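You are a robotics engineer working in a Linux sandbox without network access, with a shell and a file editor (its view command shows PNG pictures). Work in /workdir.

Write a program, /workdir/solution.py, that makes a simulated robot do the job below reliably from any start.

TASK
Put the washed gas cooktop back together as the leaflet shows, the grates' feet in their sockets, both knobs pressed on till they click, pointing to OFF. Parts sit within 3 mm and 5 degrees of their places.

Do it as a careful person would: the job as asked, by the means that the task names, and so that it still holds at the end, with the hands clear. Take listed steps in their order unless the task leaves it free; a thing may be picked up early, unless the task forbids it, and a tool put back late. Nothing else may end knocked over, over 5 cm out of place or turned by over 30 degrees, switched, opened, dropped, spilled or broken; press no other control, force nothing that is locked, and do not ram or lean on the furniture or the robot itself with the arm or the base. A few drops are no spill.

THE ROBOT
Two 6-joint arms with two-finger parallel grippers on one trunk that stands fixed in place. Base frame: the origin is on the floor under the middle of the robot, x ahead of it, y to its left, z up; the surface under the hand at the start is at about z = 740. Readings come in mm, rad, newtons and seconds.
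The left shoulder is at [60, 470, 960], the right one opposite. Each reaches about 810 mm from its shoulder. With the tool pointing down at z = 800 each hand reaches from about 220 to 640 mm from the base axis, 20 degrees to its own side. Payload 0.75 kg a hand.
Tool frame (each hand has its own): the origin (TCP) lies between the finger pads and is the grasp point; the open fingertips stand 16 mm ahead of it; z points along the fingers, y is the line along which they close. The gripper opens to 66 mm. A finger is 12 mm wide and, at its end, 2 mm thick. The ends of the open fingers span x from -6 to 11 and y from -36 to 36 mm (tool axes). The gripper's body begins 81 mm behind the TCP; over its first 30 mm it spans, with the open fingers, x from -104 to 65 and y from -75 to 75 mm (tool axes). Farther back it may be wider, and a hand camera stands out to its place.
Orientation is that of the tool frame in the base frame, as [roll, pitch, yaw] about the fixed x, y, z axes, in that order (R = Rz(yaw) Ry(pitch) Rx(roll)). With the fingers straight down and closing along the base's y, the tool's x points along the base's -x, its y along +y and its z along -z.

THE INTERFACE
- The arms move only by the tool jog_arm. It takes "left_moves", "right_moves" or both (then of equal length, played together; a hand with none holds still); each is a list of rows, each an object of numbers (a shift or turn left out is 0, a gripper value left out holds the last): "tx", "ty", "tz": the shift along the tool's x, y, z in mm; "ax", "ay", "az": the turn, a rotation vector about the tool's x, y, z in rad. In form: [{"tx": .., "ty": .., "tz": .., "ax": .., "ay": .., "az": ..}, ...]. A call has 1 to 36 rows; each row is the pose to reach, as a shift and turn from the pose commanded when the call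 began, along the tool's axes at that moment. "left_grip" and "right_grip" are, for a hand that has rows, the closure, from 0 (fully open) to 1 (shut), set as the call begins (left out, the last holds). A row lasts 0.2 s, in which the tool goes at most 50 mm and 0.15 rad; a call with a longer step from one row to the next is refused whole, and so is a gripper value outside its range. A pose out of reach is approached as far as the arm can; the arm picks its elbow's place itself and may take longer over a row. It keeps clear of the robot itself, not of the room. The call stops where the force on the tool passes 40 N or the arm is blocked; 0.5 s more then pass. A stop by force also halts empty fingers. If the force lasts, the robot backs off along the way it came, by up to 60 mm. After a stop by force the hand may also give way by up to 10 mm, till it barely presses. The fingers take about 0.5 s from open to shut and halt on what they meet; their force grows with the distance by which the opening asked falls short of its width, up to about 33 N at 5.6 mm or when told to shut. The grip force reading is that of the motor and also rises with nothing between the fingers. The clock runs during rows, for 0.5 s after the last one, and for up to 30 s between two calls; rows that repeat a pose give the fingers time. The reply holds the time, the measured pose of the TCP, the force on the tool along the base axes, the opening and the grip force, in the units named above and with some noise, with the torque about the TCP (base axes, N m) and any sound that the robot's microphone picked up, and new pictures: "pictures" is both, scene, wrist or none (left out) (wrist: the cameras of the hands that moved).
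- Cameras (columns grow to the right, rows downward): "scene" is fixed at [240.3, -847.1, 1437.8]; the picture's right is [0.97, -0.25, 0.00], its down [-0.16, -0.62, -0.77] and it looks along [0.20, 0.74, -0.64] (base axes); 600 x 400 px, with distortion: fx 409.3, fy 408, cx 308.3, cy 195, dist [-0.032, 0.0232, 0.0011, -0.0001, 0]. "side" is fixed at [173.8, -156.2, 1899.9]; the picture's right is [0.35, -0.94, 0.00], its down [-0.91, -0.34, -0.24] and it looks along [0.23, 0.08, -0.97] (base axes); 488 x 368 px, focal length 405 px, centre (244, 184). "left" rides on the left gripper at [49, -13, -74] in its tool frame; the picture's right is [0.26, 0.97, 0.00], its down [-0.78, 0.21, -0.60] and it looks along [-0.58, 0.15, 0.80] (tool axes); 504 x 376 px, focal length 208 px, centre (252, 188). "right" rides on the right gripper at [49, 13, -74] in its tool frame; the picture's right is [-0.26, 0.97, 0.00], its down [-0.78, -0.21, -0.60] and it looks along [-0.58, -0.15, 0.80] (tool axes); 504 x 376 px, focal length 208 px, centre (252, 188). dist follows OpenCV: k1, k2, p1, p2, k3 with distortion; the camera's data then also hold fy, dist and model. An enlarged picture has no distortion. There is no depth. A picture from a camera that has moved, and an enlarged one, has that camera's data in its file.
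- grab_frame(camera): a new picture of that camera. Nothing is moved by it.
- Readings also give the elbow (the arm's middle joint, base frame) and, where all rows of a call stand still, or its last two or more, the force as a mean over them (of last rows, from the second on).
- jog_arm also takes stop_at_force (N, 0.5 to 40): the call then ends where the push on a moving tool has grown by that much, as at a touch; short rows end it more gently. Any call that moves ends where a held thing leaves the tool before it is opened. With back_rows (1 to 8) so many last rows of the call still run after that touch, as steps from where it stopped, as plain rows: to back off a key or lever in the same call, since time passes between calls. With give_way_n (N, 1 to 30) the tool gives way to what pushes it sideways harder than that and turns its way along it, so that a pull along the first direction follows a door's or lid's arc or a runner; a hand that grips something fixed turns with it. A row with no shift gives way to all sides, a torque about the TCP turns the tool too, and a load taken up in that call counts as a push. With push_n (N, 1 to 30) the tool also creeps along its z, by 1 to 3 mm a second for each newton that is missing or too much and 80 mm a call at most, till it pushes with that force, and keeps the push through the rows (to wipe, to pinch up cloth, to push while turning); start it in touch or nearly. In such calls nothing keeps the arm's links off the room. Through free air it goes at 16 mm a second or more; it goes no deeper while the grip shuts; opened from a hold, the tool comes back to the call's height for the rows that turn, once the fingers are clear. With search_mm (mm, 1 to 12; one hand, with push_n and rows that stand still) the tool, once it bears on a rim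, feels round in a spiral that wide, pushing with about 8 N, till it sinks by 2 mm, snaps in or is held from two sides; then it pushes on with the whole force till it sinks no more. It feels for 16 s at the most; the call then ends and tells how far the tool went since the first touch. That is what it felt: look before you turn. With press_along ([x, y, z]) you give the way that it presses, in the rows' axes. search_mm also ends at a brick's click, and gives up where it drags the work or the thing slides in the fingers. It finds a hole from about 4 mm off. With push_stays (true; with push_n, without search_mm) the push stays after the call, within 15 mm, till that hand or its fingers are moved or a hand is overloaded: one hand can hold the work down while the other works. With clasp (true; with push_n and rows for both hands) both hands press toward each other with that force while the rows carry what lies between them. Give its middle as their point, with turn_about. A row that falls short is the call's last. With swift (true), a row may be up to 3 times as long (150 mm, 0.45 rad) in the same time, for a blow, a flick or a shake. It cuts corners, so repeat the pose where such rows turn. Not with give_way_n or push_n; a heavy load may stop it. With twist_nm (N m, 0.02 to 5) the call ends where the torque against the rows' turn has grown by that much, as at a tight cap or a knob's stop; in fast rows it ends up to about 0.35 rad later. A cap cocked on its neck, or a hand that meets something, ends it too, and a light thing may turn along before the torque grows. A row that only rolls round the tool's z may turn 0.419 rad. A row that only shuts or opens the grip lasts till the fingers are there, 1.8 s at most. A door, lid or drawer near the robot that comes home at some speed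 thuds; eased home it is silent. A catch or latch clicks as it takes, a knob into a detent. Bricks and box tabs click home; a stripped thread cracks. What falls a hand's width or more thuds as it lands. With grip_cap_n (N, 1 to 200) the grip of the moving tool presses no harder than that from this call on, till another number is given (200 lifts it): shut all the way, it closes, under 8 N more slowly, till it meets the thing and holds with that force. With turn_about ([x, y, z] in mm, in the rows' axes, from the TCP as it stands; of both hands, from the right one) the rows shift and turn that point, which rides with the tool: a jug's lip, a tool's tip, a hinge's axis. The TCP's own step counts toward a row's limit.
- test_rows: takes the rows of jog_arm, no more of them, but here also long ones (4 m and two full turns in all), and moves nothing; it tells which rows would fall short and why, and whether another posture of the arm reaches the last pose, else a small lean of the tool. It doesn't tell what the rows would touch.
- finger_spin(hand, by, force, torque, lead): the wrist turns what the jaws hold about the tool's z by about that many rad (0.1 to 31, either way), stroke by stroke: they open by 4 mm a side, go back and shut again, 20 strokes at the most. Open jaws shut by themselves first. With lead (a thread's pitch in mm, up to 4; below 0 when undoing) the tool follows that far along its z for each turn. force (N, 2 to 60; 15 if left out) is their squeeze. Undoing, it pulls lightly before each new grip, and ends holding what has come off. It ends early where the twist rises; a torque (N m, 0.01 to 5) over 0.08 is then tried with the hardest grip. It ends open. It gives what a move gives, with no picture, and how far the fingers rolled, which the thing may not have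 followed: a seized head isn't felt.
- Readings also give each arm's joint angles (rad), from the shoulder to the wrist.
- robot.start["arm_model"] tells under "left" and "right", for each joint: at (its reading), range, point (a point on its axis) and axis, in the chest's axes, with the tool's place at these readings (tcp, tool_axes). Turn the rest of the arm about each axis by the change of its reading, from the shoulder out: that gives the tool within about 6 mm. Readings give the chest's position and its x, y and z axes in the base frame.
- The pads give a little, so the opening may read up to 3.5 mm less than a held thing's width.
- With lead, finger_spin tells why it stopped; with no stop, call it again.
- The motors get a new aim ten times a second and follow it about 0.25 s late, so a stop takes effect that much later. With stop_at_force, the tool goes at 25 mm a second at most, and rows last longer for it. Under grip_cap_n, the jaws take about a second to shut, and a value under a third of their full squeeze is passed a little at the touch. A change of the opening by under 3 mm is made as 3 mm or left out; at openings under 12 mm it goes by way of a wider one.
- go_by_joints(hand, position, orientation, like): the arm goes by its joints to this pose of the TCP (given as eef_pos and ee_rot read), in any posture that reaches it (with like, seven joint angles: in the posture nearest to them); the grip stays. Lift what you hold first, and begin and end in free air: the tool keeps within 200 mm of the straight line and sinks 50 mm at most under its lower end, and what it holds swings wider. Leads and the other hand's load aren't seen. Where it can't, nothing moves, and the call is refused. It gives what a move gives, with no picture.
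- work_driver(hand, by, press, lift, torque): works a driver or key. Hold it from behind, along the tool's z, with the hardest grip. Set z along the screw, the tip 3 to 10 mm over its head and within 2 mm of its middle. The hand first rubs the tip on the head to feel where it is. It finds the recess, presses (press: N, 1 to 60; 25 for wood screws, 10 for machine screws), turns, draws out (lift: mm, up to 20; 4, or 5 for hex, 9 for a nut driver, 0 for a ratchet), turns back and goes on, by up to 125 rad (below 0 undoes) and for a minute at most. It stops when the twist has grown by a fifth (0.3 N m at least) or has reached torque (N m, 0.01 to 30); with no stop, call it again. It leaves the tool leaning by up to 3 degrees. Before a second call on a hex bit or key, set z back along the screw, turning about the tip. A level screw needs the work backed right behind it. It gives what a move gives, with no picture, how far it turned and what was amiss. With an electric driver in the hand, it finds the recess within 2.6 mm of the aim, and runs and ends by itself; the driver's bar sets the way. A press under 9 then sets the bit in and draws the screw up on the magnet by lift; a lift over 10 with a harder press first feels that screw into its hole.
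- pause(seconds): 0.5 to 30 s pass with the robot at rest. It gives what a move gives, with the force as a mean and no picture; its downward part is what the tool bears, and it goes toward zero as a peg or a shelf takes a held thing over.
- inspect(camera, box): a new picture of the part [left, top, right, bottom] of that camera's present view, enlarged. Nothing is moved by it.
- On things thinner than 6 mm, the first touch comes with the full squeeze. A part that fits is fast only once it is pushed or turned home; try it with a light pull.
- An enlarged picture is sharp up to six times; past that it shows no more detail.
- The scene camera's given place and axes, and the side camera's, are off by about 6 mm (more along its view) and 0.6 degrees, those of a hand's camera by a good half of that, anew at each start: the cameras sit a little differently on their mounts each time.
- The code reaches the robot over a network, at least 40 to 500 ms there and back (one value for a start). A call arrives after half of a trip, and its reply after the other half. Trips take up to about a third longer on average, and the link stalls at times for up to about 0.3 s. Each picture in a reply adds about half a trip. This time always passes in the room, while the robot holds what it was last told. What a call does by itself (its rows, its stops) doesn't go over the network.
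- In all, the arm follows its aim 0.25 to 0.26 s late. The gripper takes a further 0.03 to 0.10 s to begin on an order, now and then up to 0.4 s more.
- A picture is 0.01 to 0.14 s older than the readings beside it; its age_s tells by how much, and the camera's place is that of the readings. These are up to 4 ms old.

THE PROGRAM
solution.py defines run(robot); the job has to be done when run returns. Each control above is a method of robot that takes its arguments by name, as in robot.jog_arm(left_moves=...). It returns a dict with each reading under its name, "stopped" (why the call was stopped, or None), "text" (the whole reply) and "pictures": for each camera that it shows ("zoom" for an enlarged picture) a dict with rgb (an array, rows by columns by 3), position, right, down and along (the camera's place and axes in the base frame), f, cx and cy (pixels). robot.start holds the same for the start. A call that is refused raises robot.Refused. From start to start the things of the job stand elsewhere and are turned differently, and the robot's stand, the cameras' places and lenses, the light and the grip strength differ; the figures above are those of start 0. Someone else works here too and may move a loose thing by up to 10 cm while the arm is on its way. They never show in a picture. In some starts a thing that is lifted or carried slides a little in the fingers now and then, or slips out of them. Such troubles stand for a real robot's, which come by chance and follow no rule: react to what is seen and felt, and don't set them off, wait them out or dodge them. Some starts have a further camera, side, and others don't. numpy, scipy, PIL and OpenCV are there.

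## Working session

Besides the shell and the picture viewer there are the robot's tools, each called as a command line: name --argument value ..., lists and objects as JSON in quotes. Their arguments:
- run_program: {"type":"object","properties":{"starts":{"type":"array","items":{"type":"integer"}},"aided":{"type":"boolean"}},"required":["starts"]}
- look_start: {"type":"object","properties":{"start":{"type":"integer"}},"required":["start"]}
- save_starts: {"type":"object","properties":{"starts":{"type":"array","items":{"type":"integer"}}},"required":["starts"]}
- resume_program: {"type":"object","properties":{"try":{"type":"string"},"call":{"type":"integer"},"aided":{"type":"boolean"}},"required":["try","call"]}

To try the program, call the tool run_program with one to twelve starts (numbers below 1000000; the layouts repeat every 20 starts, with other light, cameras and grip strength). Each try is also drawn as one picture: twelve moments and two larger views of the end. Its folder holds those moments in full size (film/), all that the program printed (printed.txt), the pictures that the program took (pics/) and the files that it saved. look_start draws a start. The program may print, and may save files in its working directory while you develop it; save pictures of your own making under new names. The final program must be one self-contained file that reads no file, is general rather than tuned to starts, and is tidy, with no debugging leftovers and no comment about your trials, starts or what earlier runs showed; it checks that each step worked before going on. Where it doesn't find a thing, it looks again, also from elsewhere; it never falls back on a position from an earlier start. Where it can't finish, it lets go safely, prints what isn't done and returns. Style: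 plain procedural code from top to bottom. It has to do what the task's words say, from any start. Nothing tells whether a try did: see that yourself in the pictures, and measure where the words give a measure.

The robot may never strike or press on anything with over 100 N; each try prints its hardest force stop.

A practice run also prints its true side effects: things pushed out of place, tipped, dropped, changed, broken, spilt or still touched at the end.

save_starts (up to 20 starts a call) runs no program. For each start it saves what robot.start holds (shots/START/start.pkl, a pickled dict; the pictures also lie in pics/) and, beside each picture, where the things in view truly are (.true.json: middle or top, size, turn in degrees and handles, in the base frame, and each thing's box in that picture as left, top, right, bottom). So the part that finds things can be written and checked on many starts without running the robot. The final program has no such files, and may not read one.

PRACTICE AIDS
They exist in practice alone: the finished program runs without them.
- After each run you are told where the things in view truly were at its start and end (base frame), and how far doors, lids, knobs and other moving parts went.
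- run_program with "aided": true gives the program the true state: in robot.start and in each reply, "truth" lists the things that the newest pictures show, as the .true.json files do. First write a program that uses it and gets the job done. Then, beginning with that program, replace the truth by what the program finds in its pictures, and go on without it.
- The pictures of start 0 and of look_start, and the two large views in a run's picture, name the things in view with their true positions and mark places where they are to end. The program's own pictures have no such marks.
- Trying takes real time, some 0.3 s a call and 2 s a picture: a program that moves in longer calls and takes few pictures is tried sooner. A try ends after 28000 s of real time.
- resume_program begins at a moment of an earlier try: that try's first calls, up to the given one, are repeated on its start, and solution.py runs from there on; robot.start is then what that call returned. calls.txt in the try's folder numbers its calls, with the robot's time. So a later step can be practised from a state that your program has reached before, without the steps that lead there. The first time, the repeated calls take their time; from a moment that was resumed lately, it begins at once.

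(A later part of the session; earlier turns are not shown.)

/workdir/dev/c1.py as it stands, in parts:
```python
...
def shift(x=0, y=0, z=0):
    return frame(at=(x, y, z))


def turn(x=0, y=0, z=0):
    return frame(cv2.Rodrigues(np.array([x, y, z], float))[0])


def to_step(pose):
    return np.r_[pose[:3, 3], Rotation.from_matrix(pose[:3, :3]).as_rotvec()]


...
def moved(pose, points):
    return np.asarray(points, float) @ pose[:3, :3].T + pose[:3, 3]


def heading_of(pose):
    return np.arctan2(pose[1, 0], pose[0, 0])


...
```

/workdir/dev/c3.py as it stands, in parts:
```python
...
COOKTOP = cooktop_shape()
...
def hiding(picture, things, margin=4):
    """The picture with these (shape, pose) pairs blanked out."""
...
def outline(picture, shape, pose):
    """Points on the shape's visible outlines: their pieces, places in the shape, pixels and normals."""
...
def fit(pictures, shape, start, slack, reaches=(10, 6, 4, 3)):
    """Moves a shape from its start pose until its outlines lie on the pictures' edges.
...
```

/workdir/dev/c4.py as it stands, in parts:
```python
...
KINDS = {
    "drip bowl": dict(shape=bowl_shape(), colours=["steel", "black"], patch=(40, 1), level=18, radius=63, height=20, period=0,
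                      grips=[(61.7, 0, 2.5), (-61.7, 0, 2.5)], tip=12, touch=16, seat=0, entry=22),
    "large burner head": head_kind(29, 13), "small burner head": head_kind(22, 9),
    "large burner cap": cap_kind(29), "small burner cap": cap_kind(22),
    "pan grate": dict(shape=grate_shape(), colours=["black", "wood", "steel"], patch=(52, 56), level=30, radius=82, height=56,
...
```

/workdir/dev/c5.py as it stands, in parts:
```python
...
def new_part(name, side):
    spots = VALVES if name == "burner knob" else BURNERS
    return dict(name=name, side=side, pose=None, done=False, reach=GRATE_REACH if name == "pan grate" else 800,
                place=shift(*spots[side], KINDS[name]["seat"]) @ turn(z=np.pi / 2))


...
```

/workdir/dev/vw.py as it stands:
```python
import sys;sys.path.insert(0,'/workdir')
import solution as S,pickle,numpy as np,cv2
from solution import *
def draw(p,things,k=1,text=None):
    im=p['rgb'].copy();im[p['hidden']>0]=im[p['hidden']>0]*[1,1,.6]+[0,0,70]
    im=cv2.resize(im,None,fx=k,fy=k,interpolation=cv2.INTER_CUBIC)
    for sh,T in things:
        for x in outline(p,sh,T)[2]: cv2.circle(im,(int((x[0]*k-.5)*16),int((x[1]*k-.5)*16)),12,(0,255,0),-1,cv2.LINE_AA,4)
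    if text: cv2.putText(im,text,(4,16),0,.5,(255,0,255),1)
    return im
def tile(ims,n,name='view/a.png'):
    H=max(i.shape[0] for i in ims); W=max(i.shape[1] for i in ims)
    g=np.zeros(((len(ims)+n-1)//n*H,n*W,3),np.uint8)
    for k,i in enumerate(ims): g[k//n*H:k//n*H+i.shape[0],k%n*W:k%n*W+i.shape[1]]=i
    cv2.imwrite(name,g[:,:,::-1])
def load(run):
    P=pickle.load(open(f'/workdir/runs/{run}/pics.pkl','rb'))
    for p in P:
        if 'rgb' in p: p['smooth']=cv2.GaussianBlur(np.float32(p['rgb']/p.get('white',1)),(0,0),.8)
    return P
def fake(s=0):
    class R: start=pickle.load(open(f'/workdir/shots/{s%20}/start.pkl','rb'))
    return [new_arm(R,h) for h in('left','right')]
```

run_program --starts '[38,30,23,24,26,27,28,31,32,33,34,35]' --aided true

```text
start 38: the program ran to its end; ended at 1277 s after 493 calls; force stops 0; side effects: none; picture: runs/020_start38/film.png
truly, at the start (base frame, mm): gas cooktop middle [555.0, 35.0, 782.0], turned -90.0 degrees; drip bowl middle [371.0, 353.0, 750.0], turned 160.0 degrees; large burner head middle [340.0, -73.0, 753.0], turned -136.0 degrees; large burner cap middle [358.0, 143.0, 747.0], turned 94.0 degrees; pan grate middle [723.0, 363.0, 768.0], turned 176.0 degrees; drip bowl middle [419.0, -314.0, 750.0], turned -92.0 degrees; small burner head middle [308.0, 225.0, 753.0], turned 178.0 degrees; small burner cap middle [361.0, 21.0, 747.0], turned 61.0 degrees; pan grate middle [652.0, -365.0, 768.0], turned -30.0 degrees; burner knob middle [577.0, 342.0, 753.0], turned 160.0 degrees; burner knob middle [395.0, -454.0, 753.0], turned -56.0 degrees
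truly, at the end (base frame, mm): gas cooktop middle [555.0, 35.0, 782.0], turned -90.0 degrees; drip bowl middle [574.0, 134.0, 812.0], turned 50.0 degrees; large burner head middle [574.0, 135.0, 825.0], turned -100.0 degrees; large burner cap middle [574.0, 135.0, 839.0], turned 66.0 degrees; pan grate middle [573.0, 135.0, 830.0], turned 180.0 degrees; drip bowl middle [571.0, -64.0, 812.0], turned -147.0 degrees; small burner head middle [572.0, -66.0, 825.0], turned 148.0 degrees; small burner cap middle [572.0, -65.0, 839.0], turned 75.0 degrees; pan grate middle [571.0, -65.0, 830.0], turned 0.0 degrees; burner knob middle [447.0, 136.0, 817.0], turned -91.0 degrees; burner knob middle [445.0, -64.0, 817.0], turned -91.0 degrees
not done: []

start 30: the program ran to its end; ended at 1624 s after 623 calls; force stops 0; side effects: none; picture: runs/020_start30/film.png
truly, at the start (base frame, mm): gas cooktop middle [547.0, -47.0, 782.0], turned -87.0 degrees; drip bowl middle [367.0, 253.0, 750.0], turned -91.0 degrees; large burner head middle [402.0, -391.0, 753.0], turned -151.0 degrees; large burner cap middle [342.0, -263.0, 747.0], turned 120.0 degrees; pan grate middle [749.0, 288.0, 768.0], turned -92.0 degrees; drip bowl middle [397.0, -596.0, 750.0], turned -23.0 degrees; small burner head middle [305.0, 99.0, 753.0], turned -56.0 degrees; small burner cap middle [334.0, -56.0, 747.0], turned -179.0 degrees; pan grate middle [656.0, -467.0, 768.0], turned 35.0 degrees; burner knob middle [326.0, 409.0, 753.0], turned 138.0 degrees; burner knob middle [606.0, -299.0, 753.0], turned -126.0 degrees
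truly, at the end (base frame, mm): gas cooktop middle [547.0, -47.0, 782.0], turned -87.0 degrees; drip bowl middle [560.0, 54.0, 812.0], turned -5.0 degrees; large burner head middle [561.0, 54.0, 825.0], turned -106.0 degrees; large burner cap middle [561.0, 54.0, 839.0], turned 137.0 degrees; pan grate middle [559.0, 53.0, 830.0], turned -87.0 degrees; drip bowl middle [571.0, -145.0, 812.0], turned -46.0 degrees; small burner head middle [571.0, -146.0, 825.0], turned -70.0 degrees; small burner cap middle [571.0, -145.0, 839.0], turned -176.0 degrees; pan grate middle [571.0, -145.0, 830.0], turned 3.0 degrees; burner knob middle [433.0, 48.0, 817.0], turned -87.0 degrees; burner knob middle [443.0, -152.0, 817.0], turned -87.0 degrees
Trying again: the small burner head is not where it was.
not done: []

start 23: the program ran to its end; ended at 1066 s after 468 calls; force stops 0; side effects: none; picture: runs/020_start23/film.png
truly, at the start (base frame, mm): gas cooktop middle [563.0, 23.0, 782.0], turned -91.0 degrees; drip bowl middle [387.0, 384.0, 750.0], turned -77.0 degrees; large burner head middle [374.0, -143.0, 753.0], turned -95.0 degrees; large burner cap middle [360.0, 83.0, 747.0], turned -95.0 degrees; pan grate middle [644.0, 404.0, 768.0], turned -125.0 degrees; drip bowl middle [435.0, -267.0, 750.0], turned -176.0 degrees; small burner head middle [381.0, 224.0, 753.0], turned 3.0 degrees; small burner cap middle [339.0, -48.0, 747.0], turned -69.0 degrees; pan grate middle [646.0, -324.0, 768.0], turned 121.0 degrees; burner knob middle [490.0, 530.0, 753.0], turned 43.0 degrees; burner knob middle [384.0, -472.0, 753.0], turned -79.0 degrees
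truly, at the end (base frame, mm): gas cooktop middle [563.0, 23.0, 782.0], turned -91.0 degrees; drip bowl middle [583.0, 122.0, 812.0], turned 166.0 degrees; large burner head middle [583.0, 123.0, 825.0], turned -48.0 degrees; large burner cap middle [583.0, 123.0, 839.0], turned -111.0 degrees; pan grate middle [583.0, 124.0, 830.0], turned 179.0 degrees; drip bowl middle [579.0, -76.0, 812.0], turned 107.0 degrees; small burner head middle [579.0, -77.0, 825.0], turned 31.0 degrees; small burner cap middle [580.0, -77.0, 839.0], turned -41.0 degrees; pan grate middle [579.0, -77.0, 830.0], turned 179.0 degrees; burner knob middle [455.0, 125.0, 817.0], turned -91.0 degrees; burner knob middle [452.0, -75.0, 817.0], turned -91.0 degrees
not done: []

start 24: the program ran to its end; ended at 1002 s after 445 calls; force stops 0; side effects: none; picture: runs/020_start24/film.png
truly, at the start (base frame, mm): gas cooktop middle [533.0, 70.0, 782.0], turned -91.0 degrees; drip bowl middle [338.0, 355.0, 750.0], turned -90.0 degrees; large burner head middle [318.0, -101.0, 753.0], turned -95.0 degrees; large burner cap middle [280.0, 146.0, 747.0], turned 171.0 degrees; pan grate middle [520.0, 370.0, 768.0], turned -90.0 degrees; drip bowl middle [324.0, -283.0, 750.0], turned -100.0 degrees; small burner head middle [334.0, 467.0, 753.0], turned -119.0 degrees; small burner cap middle [310.0, -17.0, 747.0], turned 1.0 degrees; pan grate middle [574.0, -291.0, 768.0], turned -32.0 degrees; burner knob middle [559.0, 513.0, 753.0], turned -93.0 degrees; burner knob middle [311.0, -459.0, 753.0], turned -65.0 degrees
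truly, at the end (base frame, mm): gas cooktop middle [533.0, 70.0, 782.0], turned -91.0 degrees; drip bowl middle [553.0, 169.0, 812.0], turned -177.0 degrees; large burner head middle [553.0, 170.0, 825.0], turned -72.0 degrees; large burner cap middle [553.0, 170.0, 839.0], turned 151.0 degrees; pan grate middle [553.0, 171.0, 830.0], turned -91.0 degrees; drip bowl middle [549.0, -31.0, 812.0], turned -180.0 degrees; small burner head middle [549.0, -30.0, 825.0], turned 178.0 degrees; small burner cap middle [548.0, -29.0, 839.0], turned 30.0 degrees; pan grate middle [549.0, -30.0, 830.0], turned -1.0 degrees; burner knob middle [426.0, 172.0, 817.0], turned -91.0 degrees; burner knob middle [422.0, -28.0, 817.0], turned -92.0 degrees
not done: []

start 26: the program ran to its end; ended at 1452 s after 574 calls; force stops 0; side effects: none; picture: runs/020_start26/film.png
truly, at the start (base frame, mm): gas cooktop middle [547.0, 150.0, 782.0], turned -90.0 degrees; drip bowl middle [440.0, 441.0, 750.0], turned 84.0 degrees; large burner head middle [426.0, -104.0, 753.0], turned -109.0 degrees; large burner cap middle [358.0, 178.0, 747.0], turned -100.0 degrees; pan grate middle [688.0, 479.0, 768.0], turned 2.0 degrees; drip bowl middle [436.0, -231.0, 750.0], turned 90.0 degrees; small burner head middle [349.0, 313.0, 753.0], turned -17.0 degrees; small burner cap middle [338.0, 58.0, 747.0], turned -12.0 degrees; pan grate middle [640.0, -220.0, 768.0], turned 74.0 degrees; burner knob middle [350.0, 571.0, 753.0], turned 24.0 degrees; burner knob middle [425.0, -392.0, 753.0], turned -156.0 degrees
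truly, at the end (base frame, mm): gas cooktop middle [547.0, 150.0, 782.0], turned -90.0 degrees; drip bowl middle [564.0, 249.0, 812.0], turned 106.0 degrees; large burner head middle [566.0, 250.0, 825.0], turned -111.0 degrees; large burner cap middle [566.0, 249.0, 839.0], turned -118.0 degrees; pan grate middle [566.0, 249.0, 830.0], turned 0.0 degrees; drip bowl middle [564.0, 49.0, 812.0], turned -174.0 degrees; small burner head middle [566.0, 50.0, 825.0], turned -103.0 degrees; small burner cap middle [567.0, 50.0, 839.0], turned -50.0 degrees; pan grate middle [543.0, 12.0, 820.0], turned 89.0 degrees; burner knob middle [350.0, 571.0, 753.0], turned 24.0 degrees; burner knob middle [425.0, -392.0, 753.0], turned -156.0 degrees
Trying again: the small burner cap is not where it was.
Trying again: the pan grate does not go into its seat.
The pan grate is not to be seen.
not done: [('pan grate', 'right'), ('burner knob', 'left'), ('burner knob', 'right')]

start 27: the program ran to its end; ended at 1244 s after 496 calls; force stops 0; side effects: none; picture: runs/020_start27/film.png
truly, at the start (base frame, mm): gas cooktop middle [575.0, -49.0, 782.0], turned -83.0 degrees; drip bowl middle [393.0, 269.0, 750.0], turned -99.0 degrees; large burner head middle [313.0, -186.0, 753.0], turned -39.0 degrees; large burner cap middle [361.0, 15.0, 747.0], turned -79.0 degrees; pan grate middle [526.0, 448.0, 768.0], turned -83.0 degrees; drip bowl middle [416.0, -400.0, 750.0], turned 71.0 degrees; small burner head middle [361.0, 112.0, 753.0], turned 140.0 degrees; small burner cap middle [339.0, -59.0, 747.0], turned -84.0 degrees; pan grate middle [680.0, -377.0, 768.0], turned -102.0 degrees; burner knob middle [323.0, 412.0, 753.0], turned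 -29.0 degrees; burner knob middle [491.0, -556.0, 753.0], turned 6.0 degrees
truly, at the end (base frame, mm): gas cooktop middle [575.0, -49.0, 782.0], turned -83.0 degrees; drip bowl middle [581.0, 51.0, 812.0], turned -20.0 degrees; large burner head middle [581.0, 53.0, 825.0], turned 13.0 degrees; large burner cap middle [582.0, 53.0, 839.0], turned -104.0 degrees; pan grate middle [582.0, 54.0, 830.0], turned -173.0 degrees; drip bowl middle [606.0, -145.0, 812.0], turned -176.0 degrees; small burner head middle [605.0, -146.0, 825.0], turned 121.0 degrees; small burner cap middle [605.0, -146.0, 839.0], turned -63.0 degrees; pan grate middle [604.0, -145.0, 830.0], turned -83.0 degrees; burner knob middle [455.0, 37.0, 817.0], turned -83.0 degrees; burner knob middle [479.0, -161.0, 817.0], turned -83.0 degrees
Trying again: the pan grate is not where it was.
not done: []

start 28: the program ran to its end; ended at 1219 s after 512 calls; force stops 0; side effects: none; picture: runs/020_start28/film.png
truly, at the start (base frame, mm): gas cooktop middle [507.0, 17.0, 782.0], turned -87.0 degrees; drip bowl middle [319.0, 316.0, 750.0], turned -81.0 degrees; large burner head middle [294.0, -122.0, 753.0], turned -80.0 degrees; large burner cap middle [290.0, 42.0, 747.0], turned -52.0 degrees; pan grate middle [577.0, 394.0, 768.0], turned -92.0 degrees; drip bowl middle [344.0, -369.0, 750.0], turned 23.0 degrees; small burner head middle [393.0, 447.0, 753.0], turned 104.0 degrees; small burner cap middle [303.0, -239.0, 747.0], turned -77.0 degrees; pan grate middle [672.0, -365.0, 768.0], turned -176.0 degrees; burner knob middle [322.0, 474.0, 753.0], turned -156.0 degrees; burner knob middle [317.0, -524.0, 753.0], turned 104.0 degrees
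truly, at the end (base frame, mm): gas cooktop middle [507.0, 17.0, 782.0], turned -87.0 degrees; drip bowl middle [521.0, 117.0, 812.0], turned -150.0 degrees; large burner head middle [520.0, 117.0, 825.0], turned -53.0 degrees; large burner cap middle [520.0, 117.0, 839.0], turned -47.0 degrees; pan grate middle [518.0, 117.0, 830.0], turned -87.0 degrees; drip bowl middle [531.0, -83.0, 812.0], turned -46.0 degrees; small burner head middle [531.0, -82.0, 825.0], turned -15.0 degrees; small burner cap middle [530.0, -83.0, 839.0], turned -136.0 degrees; pan grate middle [531.0, -82.0, 830.0], turned -177.0 degrees; burner knob middle [393.0, 110.0, 817.0], turned -87.0 degrees; burner knob middle [404.0, -89.0, 817.0], turned -87.0 degrees
not done: []

start 31: the program ran to its end; ended at 1060 s after 450 calls; force stops 0; side effects: none; picture: runs/020_start31/film.png
truly, at the start (base frame, mm): gas cooktop middle [537.0, -8.0, 782.0], turned -99.0 degrees; drip bowl middle [323.0, 293.0, 750.0], turned -90.0 degrees; large burner head middle [317.0, -180.0, 753.0], turned -111.0 degrees; large burner cap middle [313.0, 80.0, 747.0], turned 1.0 degrees; pan grate middle [551.0, 351.0, 768.0], turned 35.0 degrees; drip bowl middle [363.0, -347.0, 750.0], turned -72.0 degrees; small burner head middle [299.0, 179.0, 753.0], turned 15.0 degrees; small burner cap middle [292.0, 9.0, 747.0], turned 175.0 degrees; pan grate middle [627.0, -380.0, 768.0], turned 110.0 degrees; burner knob middle [287.0, 505.0, 753.0], turned -13.0 degrees; burner knob middle [407.0, -471.0, 753.0], turned 101.0 degrees
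truly, at the end (base frame, mm): gas cooktop middle [536.0, -9.0, 782.0], turned -99.0 degrees; drip bowl middle [569.0, 87.0, 812.0], turned 2.0 degrees; large burner head middle [570.0, 87.0, 825.0], turned -49.0 degrees; large burner cap middle [570.0, 87.0, 839.0], turned -20.0 degrees; pan grate middle [569.0, 86.0, 830.0], turned 81.0 degrees; drip bowl middle [538.0, -112.0, 812.0], turned -150.0 degrees; small burner head middle [538.0, -111.0, 825.0], turned -39.0 degrees; small burner cap middle [539.0, -110.0, 839.0], turned 137.0 degrees; pan grate middle [538.0, -112.0, 830.0], turned 171.0 degrees; burner knob middle [444.0, 107.0, 817.0], turned -99.0 degrees; burner knob middle [412.0, -91.0, 817.0], turned -98.0 degrees
not done: []

start 32: the program ran to its end; ended at 1148 s after 444 calls; force stops 0; side effects: none; picture: runs/020_start32/film.png
truly, at the start (base frame, mm): gas cooktop middle [514.0, 2.0, 782.0], turned -87.0 degrees; drip bowl middle [348.0, 335.0, 750.0], turned 89.0 degrees; large burner head middle [297.0, -171.0, 753.0], turned -87.0 degrees; large burner cap middle [298.0, 88.0, 747.0], turned -72.0 degrees; pan grate middle [569.0, 425.0, 768.0], turned 112.0 degrees; drip bowl middle [363.0, -357.0, 750.0], turned 176.0 degrees; small burner head middle [282.0, 469.0, 753.0], turned -75.0 degrees; small burner cap middle [295.0, 8.0, 747.0], turned 9.0 degrees; pan grate middle [557.0, -332.0, 768.0], turned -102.0 degrees; burner knob middle [373.0, 455.0, 753.0], turned 8.0 degrees; burner knob middle [393.0, -478.0, 753.0], turned 83.0 degrees
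truly, at the end (base frame, mm): gas cooktop middle [514.0, 2.0, 782.0], turned -87.0 degrees; drip bowl middle [528.0, 104.0, 812.0], turned -3.0 degrees; large burner head middle [526.0, 103.0, 825.0], turned -90.0 degrees; large burner cap middle [527.0, 103.0, 839.0], turned -94.0 degrees; pan grate middle [527.0, 104.0, 830.0], turned 93.0 degrees; drip bowl middle [537.0, -98.0, 812.0], turned -65.0 degrees; small burner head middle [537.0, -97.0, 825.0], turned 107.0 degrees; small burner cap middle [538.0, -97.0, 839.0], turned -47.0 degrees; pan grate middle [536.0, -98.0, 830.0], turned -87.0 degrees; burner knob middle [400.0, 96.0, 817.0], turned -86.0 degrees; burner knob middle [410.0, -104.0, 817.0], turned -87.0 degrees
not done: []

start 33: the program ran to its end; ended at 1154 s after 486 calls; force stops 0; side effects: none; picture: runs/020_start33/film.png
truly, at the start (base frame, mm): gas cooktop middle [532.0, -59.0, 782.0], turned -84.0 degrees; drip bowl middle [320.0, 243.0, 750.0], turned 88.0 degrees; large burner head middle [293.0, -241.0, 753.0], turned -92.0 degrees; large burner cap middle [319.0, 76.0, 747.0], turned 106.0 degrees; pan grate middle [544.0, 343.0, 768.0], turned 62.0 degrees; drip bowl middle [372.0, -359.0, 750.0], turned -88.0 degrees; small burner head middle [373.0, 366.0, 753.0], turned -93.0 degrees; small burner cap middle [319.0, -138.0, 747.0], turned -6.0 degrees; pan grate middle [562.0, -403.0, 768.0], turned -5.0 degrees; burner knob middle [360.0, 433.0, 753.0], turned 169.0 degrees; burner knob middle [343.0, -512.0, 753.0], turned 70.0 degrees
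truly, at the end (base frame, mm): gas cooktop middle [532.0, -59.0, 782.0], turned -84.0 degrees; drip bowl middle [540.0, 42.0, 812.0], turned 179.0 degrees; large burner head middle [540.0, 41.0, 825.0], turned -44.0 degrees; large burner cap middle [540.0, 41.0, 839.0], turned 83.0 degrees; pan grate middle [539.0, 43.0, 830.0], turned 96.0 degrees; drip bowl middle [562.0, -157.0, 812.0], turned -4.0 degrees; small burner head middle [561.0, -157.0, 825.0], turned 142.0 degrees; small burner cap middle [561.0, -157.0, 839.0], turned 20.0 degrees; pan grate middle [560.0, -157.0, 830.0], turned 6.0 degrees; burner knob middle [413.0, 28.0, 817.0], turned -84.0 degrees; burner knob middle [435.0, -170.0, 817.0], turned -83.0 degrees
not done: []

start 34: the program ran to its end; ended at 1082 s after 495 calls; force stops 0; side effects: none; picture: runs/020_start34/film.png
truly, at the start (base frame, mm): gas cooktop middle [586.0, 24.0, 782.0], turned -92.0 degrees; drip bowl middle [396.0, 343.0, 750.0], turned -135.0 degrees; large burner head middle [350.0, -139.0, 753.0], turned -94.0 degrees; large burner cap middle [326.0, 60.0, 747.0], turned 7.0 degrees; pan grate middle [619.0, 394.0, 768.0], turned -137.0 degrees; drip bowl middle [413.0, -328.0, 750.0], turned -68.0 degrees; small burner head middle [392.0, 176.0, 753.0], turned -147.0 degrees; small burner cap middle [332.0, -59.0, 747.0], turned 20.0 degrees; pan grate middle [648.0, -307.0, 768.0], turned -88.0 degrees; burner knob middle [357.0, 544.0, 753.0], turned -95.0 degrees; burner knob middle [367.0, -448.0, 753.0], turned -12.0 degrees
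truly, at the end (base frame, mm): gas cooktop middle [586.0, 24.0, 782.0], turned -92.0 degrees; drip bowl middle [606.0, 123.0, 812.0], turned -54.0 degrees; large burner head middle [607.0, 123.0, 825.0], turned -53.0 degrees; large burner cap middle [607.0, 123.0, 839.0], turned -8.0 degrees; pan grate middle [606.0, 123.0, 830.0], turned 178.0 degrees; drip bowl middle [602.0, -76.0, 812.0], turned 38.0 degrees; small burner head middle [600.0, -77.0, 825.0], turned -139.0 degrees; small burner cap middle [601.0, -77.0, 839.0], turned -39.0 degrees; pan grate middle [602.0, -76.0, 830.0], turned -92.0 degrees; burner knob middle [480.0, 128.0, 817.0], turned -92.0 degrees; burner knob middle [473.0, -72.0, 817.0], turned -92.0 degrees
not done: []

start 35: the program ran to its end; ended at 1018 s after 445 calls; force stops 0; side effects: none; picture: runs/020_start35/film.png
truly, at the start (base frame, mm): gas cooktop middle [524.0, -4.0, 782.0], turned -87.0 degrees; drip bowl middle [379.0, 308.0, 750.0], turned -93.0 degrees; large burner head middle [299.0, -158.0, 753.0], turned -67.0 degrees; large burner cap middle [311.0, 46.0, 747.0], turned -84.0 degrees; pan grate middle [609.0, 379.0, 768.0], turned -18.0 degrees; drip bowl middle [423.0, -323.0, 750.0], turned 99.0 degrees; small burner head middle [303.0, 170.0, 753.0], turned -81.0 degrees; small burner cap middle [317.0, -31.0, 747.0], turned -102.0 degrees; pan grate middle [607.0, -398.0, 768.0], turned -95.0 degrees; burner knob middle [279.0, 436.0, 753.0], turned 19.0 degrees; burner knob middle [398.0, -452.0, 753.0], turned 36.0 degrees
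truly, at the end (base frame, mm): gas cooktop middle [524.0, -4.0, 782.0], turned -87.0 degrees; drip bowl middle [536.0, 98.0, 812.0], turned 172.0 degrees; large burner head middle [536.0, 97.0, 825.0], turned -11.0 degrees; large burner cap middle [537.0, 97.0, 839.0], turned -104.0 degrees; pan grate middle [537.0, 98.0, 830.0], turned -87.0 degrees; drip bowl middle [546.0, -102.0, 812.0], turned 21.0 degrees; small burner head middle [547.0, -102.0, 825.0], turned -150.0 degrees; small burner cap middle [546.0, -103.0, 839.0], turned -94.0 degrees; pan grate middle [546.0, -103.0, 830.0], turned -87.0 degrees; burner knob middle [410.0, 90.0, 817.0], turned -87.0 degrees; burner knob middle [420.0, -109.0, 817.0], turned -87.0 degrees
not done: []
```

```bash
cd /workdir; for r in runs/020*; do echo ${r: -2} $(grep calibrated $r/trace.txt | awk '{print $NF}') $(grep END $r/trace.txt); done; grep -v -e seen runs/020_start26/trace.txt | sed -n '/^pan grate right/,$p' | cut -c1-150 | head -120
```

```text
23 1.51 END bowlL(0.7,0.3,0,-0) headL(-0.3,0.3,0,0) capL(-0.3,0.3,0,-0) grateL(-1.3,0.2,0,0) bowlR(-1.3,-0.3,0,-0) headR(-0.3,-0.3,0,0) capR(-0.3,0.7,0,-0) grateR(-0.3,-0.3,0,0) knobL(-0.1,-0.8,0,0) knobR(-0.1,-0.3,0,0)
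24 2.12 END bowlL(0.7,0.3,0,0) headL(-0.3,0.3,0,-0) capL(-0.3,0.3,0,-0) grateL(-1.3,0.2,0,0) bowlR(0.7,-0.2,0,-0) headR(-0.3,-0.3,0,-0) capR(-1.3,-1.3,0,-0) grateR(-0.3,-0.3,0,0) knobL(-0.1,0.2,0,0) knobR(-0.1,-0.3,0,-1)
26 3.21 END bowlL(1.0,-1.0,0,-0) headL(0.0,1.0,0,0) capL(1.0,1.0,0,0) grateL(1.0,1.0,0,0) bowlR(1.0,-1.0,0,0) headR(0.0,1.0,0,0) capR(0.0,2.0,0,-0) grateR(38.0,-22.0,-10,-1) knobL(-321.0,-88.0,-64,114) knobR(442.0,-13.0,-64,-66)
27 2.0 END bowlL(1.5,0.1,0,-0) headL(-0.5,0.4,0,-0) capL(-0.4,1.4,0,0) grateL(-1.4,1.5,0,0) bowlR(-0.9,1.1,0,-0) headR(-0.1,-0.0,0,0) capR(-0.1,-0.0,0,0) grateR(-1.2,-0.9,0,0) knobL(0.0,0.4,0,0) knobR(-0.5,0.1,0,0)
28 3.31 END bowlL(0.9,1.2,0,0) headL(0.8,0.2,0,-0) capL(0.8,0.2,0,-0) grateL(0.7,-1.8,0,0) bowlR(1.1,0.7,0,0) headR(0.1,0.8,0,0) capR(1.1,-0.3,0,-0) grateR(0.1,0.8,0,0) knobL(1.2,0.0,0,0) knobR(0.5,0.6,0,0)
30 1.93 END bowlL(-0.2,0.3,0,-0) headL(-0.1,1.3,0,0) capL(-0.1,1.3,0,0) grateL(0.8,-0.8,0,0) bowlR(-0.9,0.8,0,0) headR(0.1,0.8,0,-0) capR(-0.9,0.8,0,-0) grateR(-0.9,0.8,0,0) knobL(-0.8,0.1,0,0) knobR(-0.6,-0.4,0,0)
31 2.18 END bowlL(0.0,-0.4,0,-0) headL(-0.1,0.6,0,-0) capL(-0.1,0.6,0,0) grateL(1.0,-0.3,0,0) bowlR(1.4,0.1,0,0) headR(0.4,-0.1,0,0) capR(-0.7,0.8,0,-0) grateR(1.4,0.1,0,0) knobL(-0.2,-0.0,0,0) knobR(0.4,-0.6,0,1)
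32 1.37 END bowlL(-1.1,1.3,0,-0) headL(-0.2,-0.7,0,0) capL(-0.2,0.3,0,0) grateL(-1.2,0.3,0,0) bowlR(1.1,-0.3,0,0) headR(0.1,-0.2,0,-0) capR(0.1,0.8,0,-0) grateR(1.0,-1.3,0,0) knobL(0.2,0.1,0,1) knobR(0.4,-0.4,0,0)
33 1.58 END bowlL(0.4,0.5,0,-0) headL(1.4,0.4,0,-0) capL(1.4,0.4,0,-0) grateL(-0.7,-0.4,0,0) bowlR(0.6,1.6,0,-0) headR(0.5,0.6,0,-0) capR(0.5,0.6,0,0) grateR(0.4,-0.4,0,0) knobL(1.0,-0.3,0,0) knobR(0.3,0.9,0,1)
34 2.82 END bowlL(0.4,-1.5,0,-0) headL(0.3,-0.5,0,0) capL(0.3,-0.5,0,-0) grateL(0.4,-1.5,0,0) bowlR(-0.6,1.5,0,-0) headR(0.4,-0.5,0,-0) capR(0.4,0.5,0,-0) grateR(-0.6,1.5,0,0) knobL(-0.2,-0.6,0,0) knobR(-0.1,-0.6,0,0)
35 1.1 END bowlL(-1.2,-0.7,0,-0) headL(-0.2,-0.7,0,-0) capL(-0.2,0.3,0,0) grateL(-1.2,0.3,0,0) bowlR(-1.0,-1.2,0,0) headR(-0.9,-0.2,0,0) capR(0.0,-1.2,0,0) grateR(0.0,-1.2,0,0) knobL(0.2,0.1,0,0) knobR(-0.6,-0.4,0,0)
38 2.09 END bowlL(1.0,1.0,0,-0) headL(0.0,1.0,0,-0) capL(0.0,1.0,0,0) grateL(0.0,0.0,0,0) bowlR(-1.0,-2.0,0,0) headR(1.0,-1.0,0,-0) capR(0.0,-1.0,0,-0) grateR(0.0,-2.0,0,0) knobL(-1.0,1.0,0,-1) knobR(-1.0,-1.0,0,-1)
pan grate right right 13.75 54.0 (-52.5, 0, 57) seat t 867.4
    look 1.0 [-2.4  4.5  0.2] [ 0.3 -0.1  0.3]
    look 0.94 [-0.1  0.2  0.1] [-0.1  0.5 -0.1]
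    look 0.82 [-3.1  1.5  1.1] [-0.1  0.1  0.1]
  grip [-0.3  0.6  0.6] 56.6
    held 0.09 0.82 [ 1.6  1.3 -0.9] [-0.2  0.1 -0.1] 56.6
  lift 44.03 [-0.2 66.9  7.4  6.1 -6.8 -7. ]
    held 0.41 0.81 [-0.7 -0.   1.1] [ 0.  -1.   0.1] 56.6
    held 0.8 0.81 56.6
    top 1.0 1.0 19 [0.2 2.3 0.3] [-0.  0.  0.]
  at [-3.3 -4.6 75.3] [-1.1  1.4  0.1] [ -9.3 -12.9  -5.5]
    held 0.8 0.8 56.6
    top 1.0 1.0 21 [-0.1 -0.1 -0.1] [-0.1 -0.  -0. ]
  at [-1.3 -2.1 27.8] [-0.9  1.2 -0. ] [ 1.4  1.6 -2.6]
    held 0.77 0.78 56.6
    top 1.0 0.0 11 [ 0.1 -0.1 -0.1] [0. 0. 0.]
  at [-3.4 -0.9  9.2] [-0.8  0.9 -0.1] [ 2.1  4.6 -2.3]
    held 0.63 0.81 56.6
    top 1.0 0.0 9 [ 0.2 -0.1 -0.2] [0. 0. 0.]
  at [2.9 1.4 7.9] [ 0.2 -0.4  0. ] [ 3.3  3.3 10.9]
    held 0.71 0.8 56.6
    top 1.0 1.0 19 [-0.1  0.2  0.2] [0.1 0.1 0.1]
  at [ 1.1 -1.  22.9] [-2.4  1.1 -0.3] [-4.8 -6.9 -5.9]
    held 0.71 0.81 56.6
    top 1.0 1.0 12 [ 0.  -0.2 -0.2] [-0.  -0.1 -0. ]
  at [-0.2  0.4 11.5] [-1.7  1.  -0.1] [ 3.2  5.5 -3.4]
    held 0.51 0.81 [-0.9  0.8 -1. ] [-0.1  0.4  0.9] 56.6
    top 1.0 0.0 9 [0.  0.1 0. ] [0. 0. 0.]
  at [1.2 1.6 8.1] [0.  0.2 0.1] [3.3 4.5 6.7]
    held 0.42 0.8 [-0.4  0.1  0.5] [-0.  -1.1 -0. ] 56.6
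    top 1.0 1.0 20 [-0.3  0.1  0.2] [-0.1  0.   0. ]
  at [ 3.   0.4 24.1] [-2.2  0.1 -0. ] [-1.6 -2.7 -3.7]
    held 0.8 0.8 56.6
    top 1.0 1.0 14 [ 0.   0.  -0.1] [-0.  0. -0.]
  at [ 0.7  0.2 14.6] [-1.7  0.7 -0.5] [-1.8 -3.7 -3. ]
    held 0.52 0.8 [-0.5  0.4 -0.9] [-0.3  0.6  0.5] 56.6
    top 1.0 0.0 8 [ 0.1 -0.  -0. ] [0. 0. 0.]
  at [1.2 1.7 8. ] [0.1 0.3 0.3] [2.4 5.6 9. ]
    held 0.63 0.8 56.6
    top 1.0 1.0 20 [-0.1 -0.1  0.1] [-0.  -0.1  0.1]
  at [-1.  -1.9 23.9] [-2.3  1.2 -0.1] [-5.4 -6.5 -4. ]
    held 0.44 0.81 [-0.7  0.   1.1] [-0.  -0.9 -0. ] 56.6
    top 0.98 1.0 12 [ 0.3  0.1 -0.1] [0.1 0.1 0.1]
  at [ 0.9 -0.1  9.8] [-1.1  0.3 -0.9] [-4.5 -4.2 -1.3]
    held 0.45 0.81 [ 0.1 -0.  -1.1] [0.1 0.7 0.2] 56.6
    top 0.98 0.0 9 [ 0.  -0.1 -0.1] [0. 0. 0.]
  at [1.2 1.4 8.1] [0.1 0.2 0.1] [7.1 9.3 8.8]
    held 0.52 0.82 [-0.7 -0.2  1.3] [-0.2 -1.2 -0.2] 56.6
    top 1.0 1.0 19 [-0.2  0.1  0.2] [0.  0.1 0.1]
  at [ 1.3  1.6 22.4] [-2.3  0.2  0.2] [-1.9 -3.3 -3.3]
    held 0.81 0.81 56.6
    top 1.0 1.0 16 [-0.  -0.1  0.1] [-0.  -0.1  0.1]
  at [-0.   1.6 15.3] [-2.   0.8 -0.1] [-0.5 -0.6 -3.7]
    held 0.29 0.81 [ 1.7 -0.8 -1.6] [ 0.6  0.3 -1.1] 56.6
    top 1.0 0.0 5 [ 0.1  0.  -0.2] [0. 0. 0.]
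  at [-3.   2.8  3.6] [-2.1  0.3  0.7] [-10.4   4.1  11.1]
    held 0.43 0.84 [-1.6 -0.1  2.4] [ 0.3 -1.9  0.2] 56.6
    held 0.44 0.84 [-1.3  0.   1.8] [ 0.3 -2.   0.2] 56.6
    top 0.96 0.91 33 [ 0.1 -0.1  0.3] [0.2 0.1 0.1]
  at [-1.7 -0.9 42.8] [-4.5 -0.8 -0.5] [-0.9 -0.4 -3.7]
    held 0.81 0.82 56.6
    top 0.96 1.0 17 [-0.1  0.1  0.3] [ 0.1 -0.   0.2]
  at [ 0.6  1.4 16.3] [-1.4  1.2 -0.2] [ 4.9  5.9 -3.8]
    held 0.47 0.82 [-0.6  0.5 -0.9] [-0.3  0.7  0.5] 56.6
    top 0.95 0.0 8 [ 0.   0.1 -0.2] [0. 0. 0.]
  at [1.7 1.5 7.7] [-0.   0.4  0.5] [ 8.4 10.5  8. ]
TROUBLE the pan grate does not go into its seat 1272.7
   ! 1275 [] stopped in row 5 (right hand): the arm was blocked; the commanded pose is now the measured one
   ! 1278 [] stopped in row 7 (right hand): the arm was blocked; the commanded pose is now the measured one
   ! 1283 [] stopped in row 14 (right hand): the arm was blocked; the commanded pose is now the measured one
END bowlL(1.0,-1.0,0,-0) headL(0.0,1.0,0,0) capL(1.0,1.0,0,0) grateL(1.0,1.0,0,0) bowlR(1.0,-1.0,0,0) headR(0.0,1.0,0,0) capR(0.0,2.0,0,-0) grateR(38.
```

View /workdir/runs/020_start26/film.png

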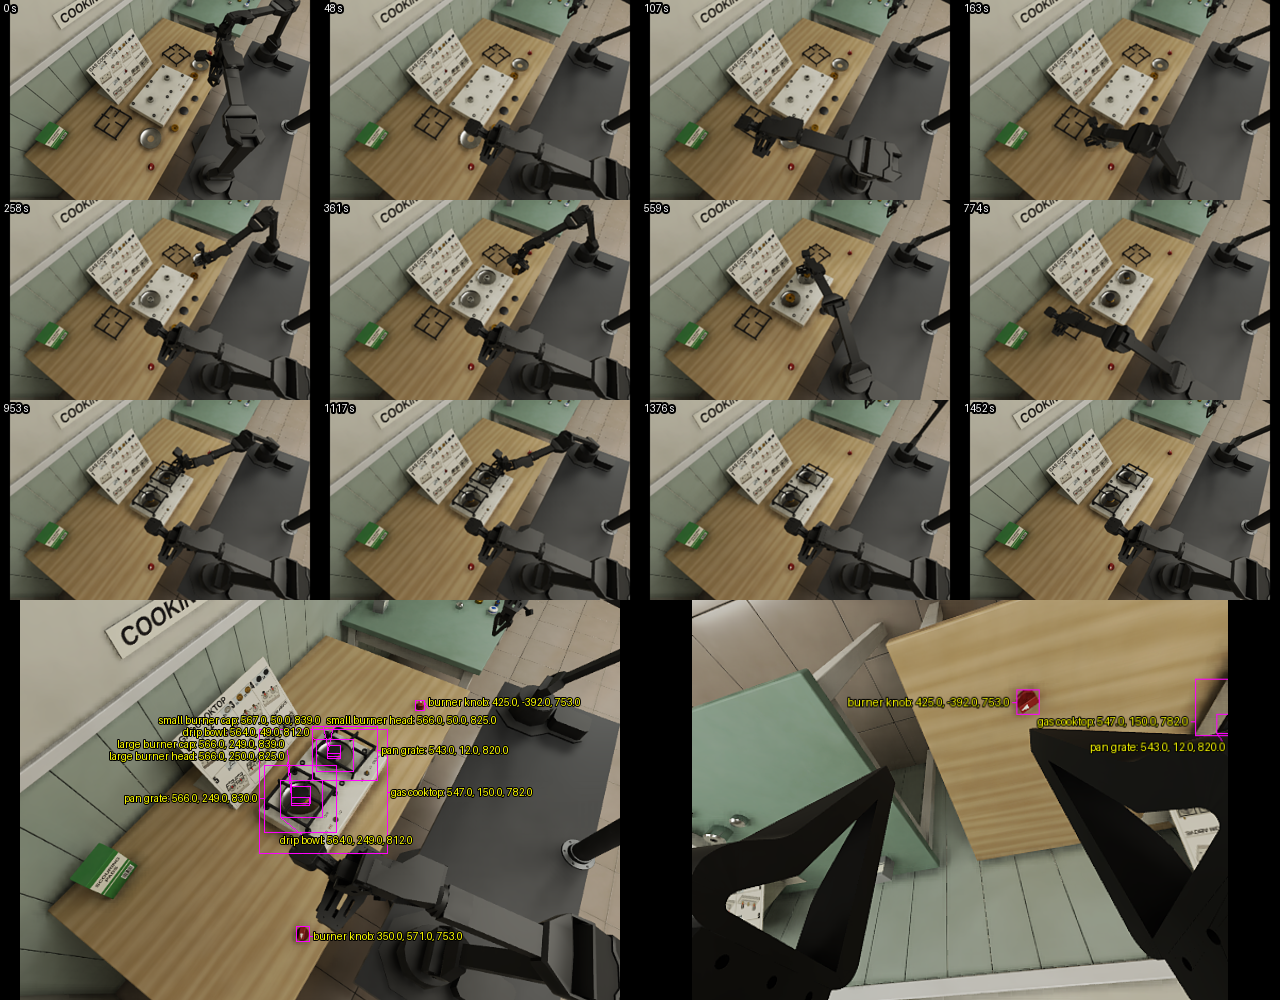

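```bash
cd /workdir && cat > dev/a22.py <<'EOF'
from vw import *
P=load('020_start26')
H=[p for p in P if p['tag']=='held' and p['t']>890]; T=[p for p in P if p['tag']=='top' and p['t']>890]
ims=[]
for p in T[:4]:
    h=[x for x in H if x['t']==p['t']][-1]
    g=dict(p,rgb=np.uint8(255*(p['rgb']/255.)**.7)); 
    a=draw(dict(g,hidden=h['hidden']),[(COOKTOP,p['found']),(KINDS['pan grate']['shape'],h['found'])],2)[:600,100:900]; ims.append(a)
    print(np.degrees(p['q']).round())
tile(ims,2)
EOF
python3 dev/a22.py
```

```text
[ 54.  66.  27. -47.  60.  69.]
[ 54.  69.  31. -50.  56.  75.]
[ 54.  70.  32. -52.  54.  78.]
[ 54.  71.  32. -54.  53.  80.]
```

View /workdir/view/a.png

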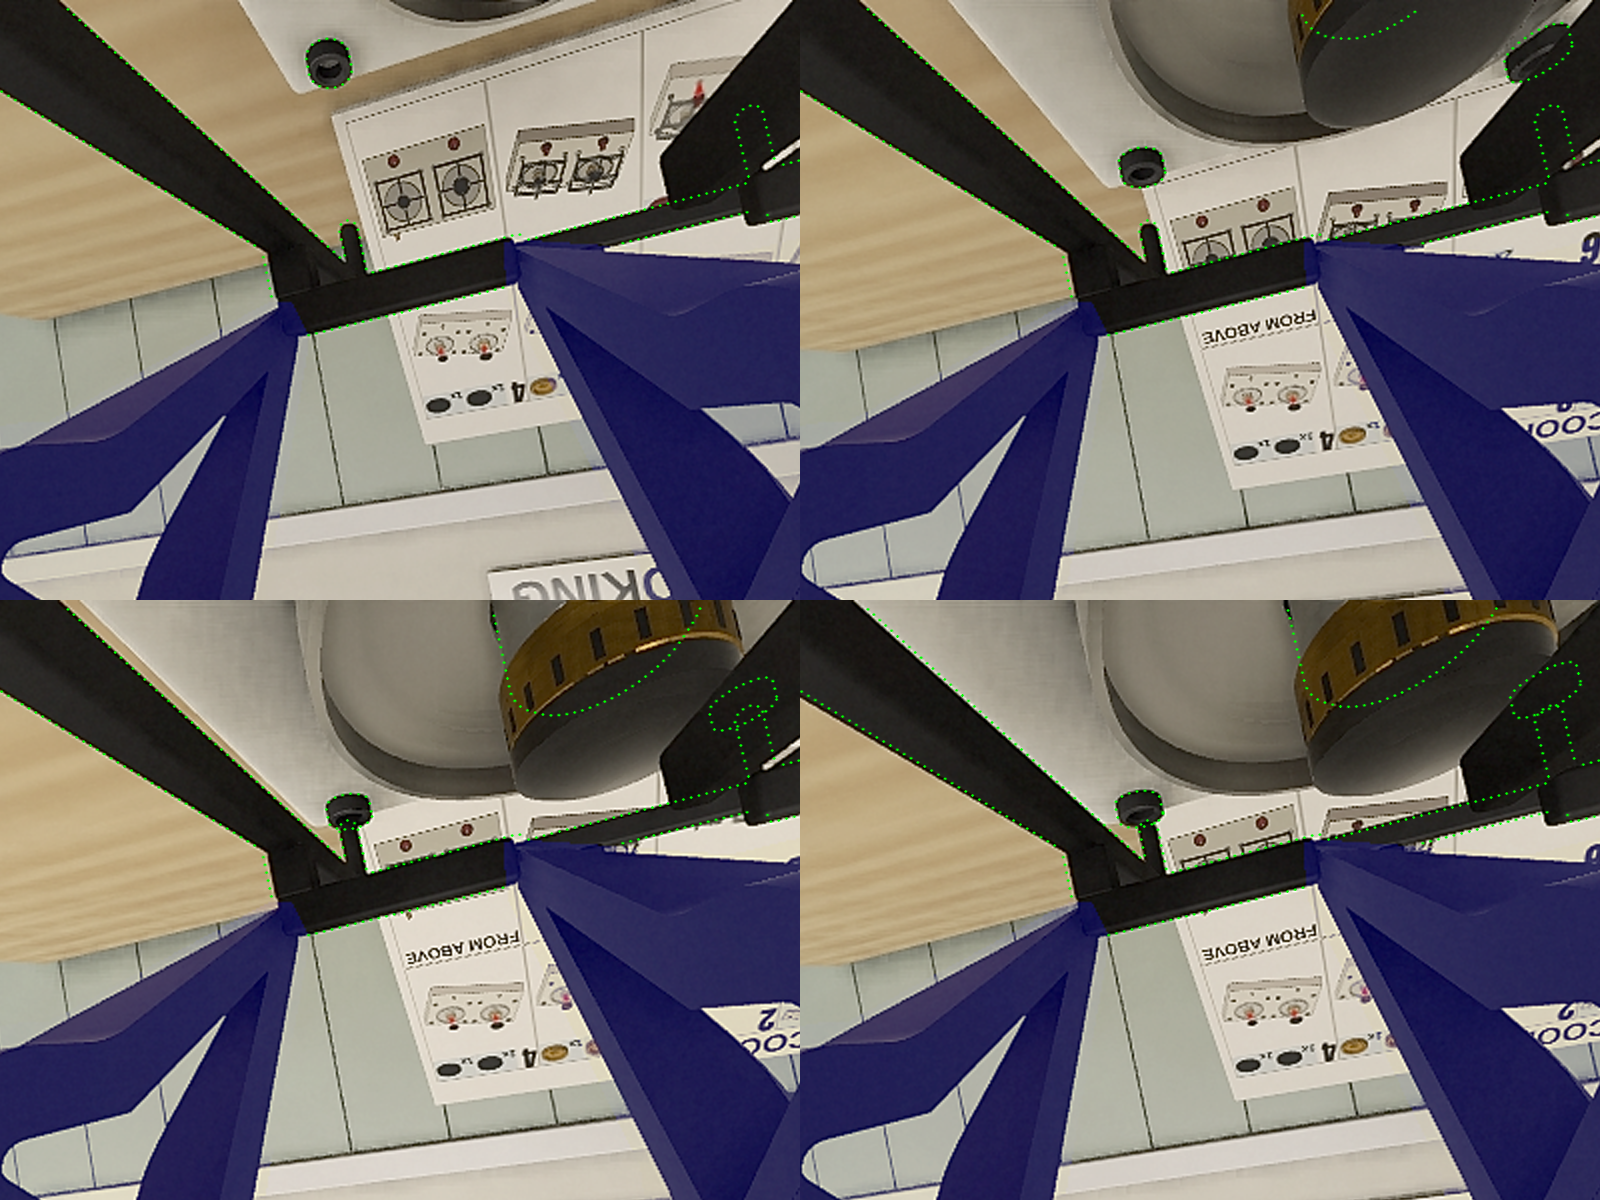

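```bash
cd /workdir && cat > dev/a23.py <<'EOF'
from vw import *
import sys
np.set_printoptions(precision=1,suppress=True,linewidth=200)
run=sys.argv[1]; t0,t1=map(float,sys.argv[2:4])
P=load(run); top=[p for p in P if p['tag']=='truth'][0]['cooktop']; arms=fake(0)
parts=[new_part(n%z if '%' in n else n,sd) for n in ("drip bowl","%s burner head","%s burner cap","pan grate") for z,sd in(('large','left'),('small','right'))]
H=[p for p in P if p['tag']=='held']; T=[p for p in P if p['tag']=='top' and t0<p['t']<t1]
views=[];ims=[]
for p in T:
    h=[x for x in H if x['t']==p['t']]
    if not h: continue
    h=h[-1]; g=dict(p,hidden=h['hidden'])
    g=hiding(g,[(KINDS[q['name']]['shape'],p['found']@q['place']) for q in parts[4:7]]+[(KINDS['pan grate']['shape'],h['found'])],5)
    g=hiding(g,[(KINDS['drip bowl']['shape'],p['found']@q['place']) for q in parts[:0]],5)
    sh=[c for k,c in enumerate(COOKTOP) if k not in(5,12)]+[dict(c,points=moved(q['place'],c['points'])) for q in parts[2:4] for c in KINDS[q['name']]['shape'][:1]]
    sh2=sh+[dict(c,points=moved(q['place'],c['points'])) for q in parts[:2] for c in KINDS[q['name']]['shape'][:2]]
    views=views[-3:]+[g]; o=[]
    place=shift(100,30)@turn(z=np.round(heading_of(inv(p['found'])@h['found'])/(np.pi/2))*np.pi/2)
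    f=to_step(inv(p['found']@place)@h['found']); o+=[f[:3],np.degrees(f[3:])]
    for s in(sh,sh2):
        pose,score=fit(views,s,top,(2.5,2.5,2.5,.008,.008,.008),(12,8,5,3,3))
        near,cs=fit([g],s,pose,(.6,.6,.6,.002,.002,.002),(4,3))
        f=to_step(inv(near@place)@h['found']); o+=['|',round(score,2),len(outline(g,s,near)[0]),f[:3],np.degrees(f[3:])]
    print(round(p['t']),*o); ims.append(draw(g,[(s,near)],1))
tile(ims[:6],3)
EOF
python3 dev/a23.py 020_start26 890 1275
```

```text
909 [-3.3 -4.6 75.3] [-1.1  1.4  0.1] | 1.0 19 [-3.3 -4.6 75.3] [-1.1  1.4  0.1] | 0.75 52 [-1.2 -5.4 75.1] [-0.6  1.6  0. ]
912 [-1.3 -2.1 27.8] [-0.9  1.2 -0. ] | 0.98 32 [-1.3 -2.1 27.7] [-0.9  1.2  0. ] | 0.86 126 [-2.8 -2.2 27.6] [-1.1  1.   0.3]
915 [-3.4 -0.9  9.2] [-0.8  0.9 -0.1] | 0.99 31 [-3.5 -1.   8.7] [-0.8  0.6 -0. ] | 0.84 112 [-4.6 -1.1  9.1] [-1.1  0.9  0.3]
945 [2.9 1.4 7.9] [ 0.2 -0.4  0. ] | 0.99 26 [3.  0.9 7.6] [ 0.2 -0.7  0.1] | 0.82 108 [1.5 0.8 8. ] [-0.1 -0.4  0.4]
963 [ 1.1 -1.  22.9] [-2.4  1.1 -0.3] | 0.97 28 [ 1.  -1.2 22.5] [-2.4  0.9 -0.2] | 0.8 120 [-0.  -1.2 22.7] [-2.6  1.1  0. ]
966 [-0.2  0.4 11.5] [-1.7  1.  -0.1] | 0.96 26 [-0.4  0.1 11.1] [-1.9  1.   0.1] | 0.82 106 [-0.9  0.2 11.2] [-1.9  1.1  0.2]
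992 [1.2 1.6 8.1] [0.  0.2 0.1] | 0.96 29 [1.  1.4 7.8] [-0.1  0.2  0.3] | 0.82 113 [0.4 1.4 8. ] [-0.1  0.3  0.4]
1004 [ 1.5  0.4 24.1] [-2.2  0.1 -0. ] | 0.98 30 [ 1.4  0.3 23.8] [-2.2 -0.1  0. ] | 0.85 127 [ 0.4  0.3 24. ] [-2.4  0.1  0.3]
1008 [-0.8  0.2 14.6] [-1.7  0.7 -0.5] | 0.98 26 [-1.   0.  14.4] [-1.7  0.4 -0.4] | 0.86 105 [-1.9 -0.  14.5] [-1.9  0.7 -0.2]
1062 [-0.3  1.7  8. ] [0.1 0.3 0.3] | 0.98 32 [-0.7  1.5  7.8] [ 0.1 -0.   0.4] | 0.86 114 [-1.1  1.4  7.9] [-0.1  0.3  0.6]
1074 [-1.  -0.4 23.9] [-2.3  1.2 -0.1] | 0.96 33 [-1.1 -0.4 23.5] [-2.4  1.  -0. ] | 0.85 133 [-2.1 -0.5 23.7] [-2.5  1.2  0.2]
1078 [0.9 1.4 9.8] [-1.1  0.3 -0.9] | 0.98 31 [0.8 1.3 9.4] [-1.1  0.  -0.8] | 0.85 112 [-0.1  1.2  9.7] [-1.2  0.3 -0.6]
1132 [1.2 2.9 8.1] [0.1 0.2 0.1] | 0.97 30 [0.9 2.7 7.8] [ 0.1 -0.1  0.2] | 0.84 113 [-0.   2.6  8.1] [0.  0.3 0.5]
1144 [ 1.3  0.1 22.4] [-2.3  0.2  0.2] | 0.98 29 [ 1.1  0.1 21.9] [-2.4 -0.1  0.2] | 0.86 119 [-0.3  0.1 22.4] [-2.5  0.1  0.5]
1148 [-0.   0.1 15.3] [-2.   0.8 -0.1] | 0.99 28 [-0.3  0.  14.8] [-2.2  0.6 -0. ] | 0.87 106 [-1.5  0.  15.4] [-2.1  0.8  0.2]
1190 [-3.   1.3  3.6] [-2.1  0.3  0.7] | 0.94 41 [-4.2  1.   4. ] [-2.1  0.1  0.9] | 0.84 127 [-4.5  0.8  4. ] [-2.1  0.3  1. ]
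1215 [-0.2 -0.9 42.8] [-4.5 -0.8 -0.5] | 0.96 38 [-0.5 -1.  42.8] [-4.4 -0.9 -0.4] | 0.79 155 [-1.3 -0.9 43. ] [-4.6 -0.6 -0.1]
1225 [ 2.1  1.4 16.3] [-1.4  1.2 -0.2] | 0.93 27 [ 1.2  1.2 16.5] [-1.4  1.2 -0.1] | 0.83 112 [ 0.6  1.2 16.5] [-1.4  1.4  0.1]
1261 [3.2 1.5 7.7] [-0.   0.4  0.5] | 0.94 26 [2.4 1.5 8.1] [-0.1  0.3  0.5] | 0.79 113 [1.8 1.6 8.3] [0.  0.6 0.7]
```

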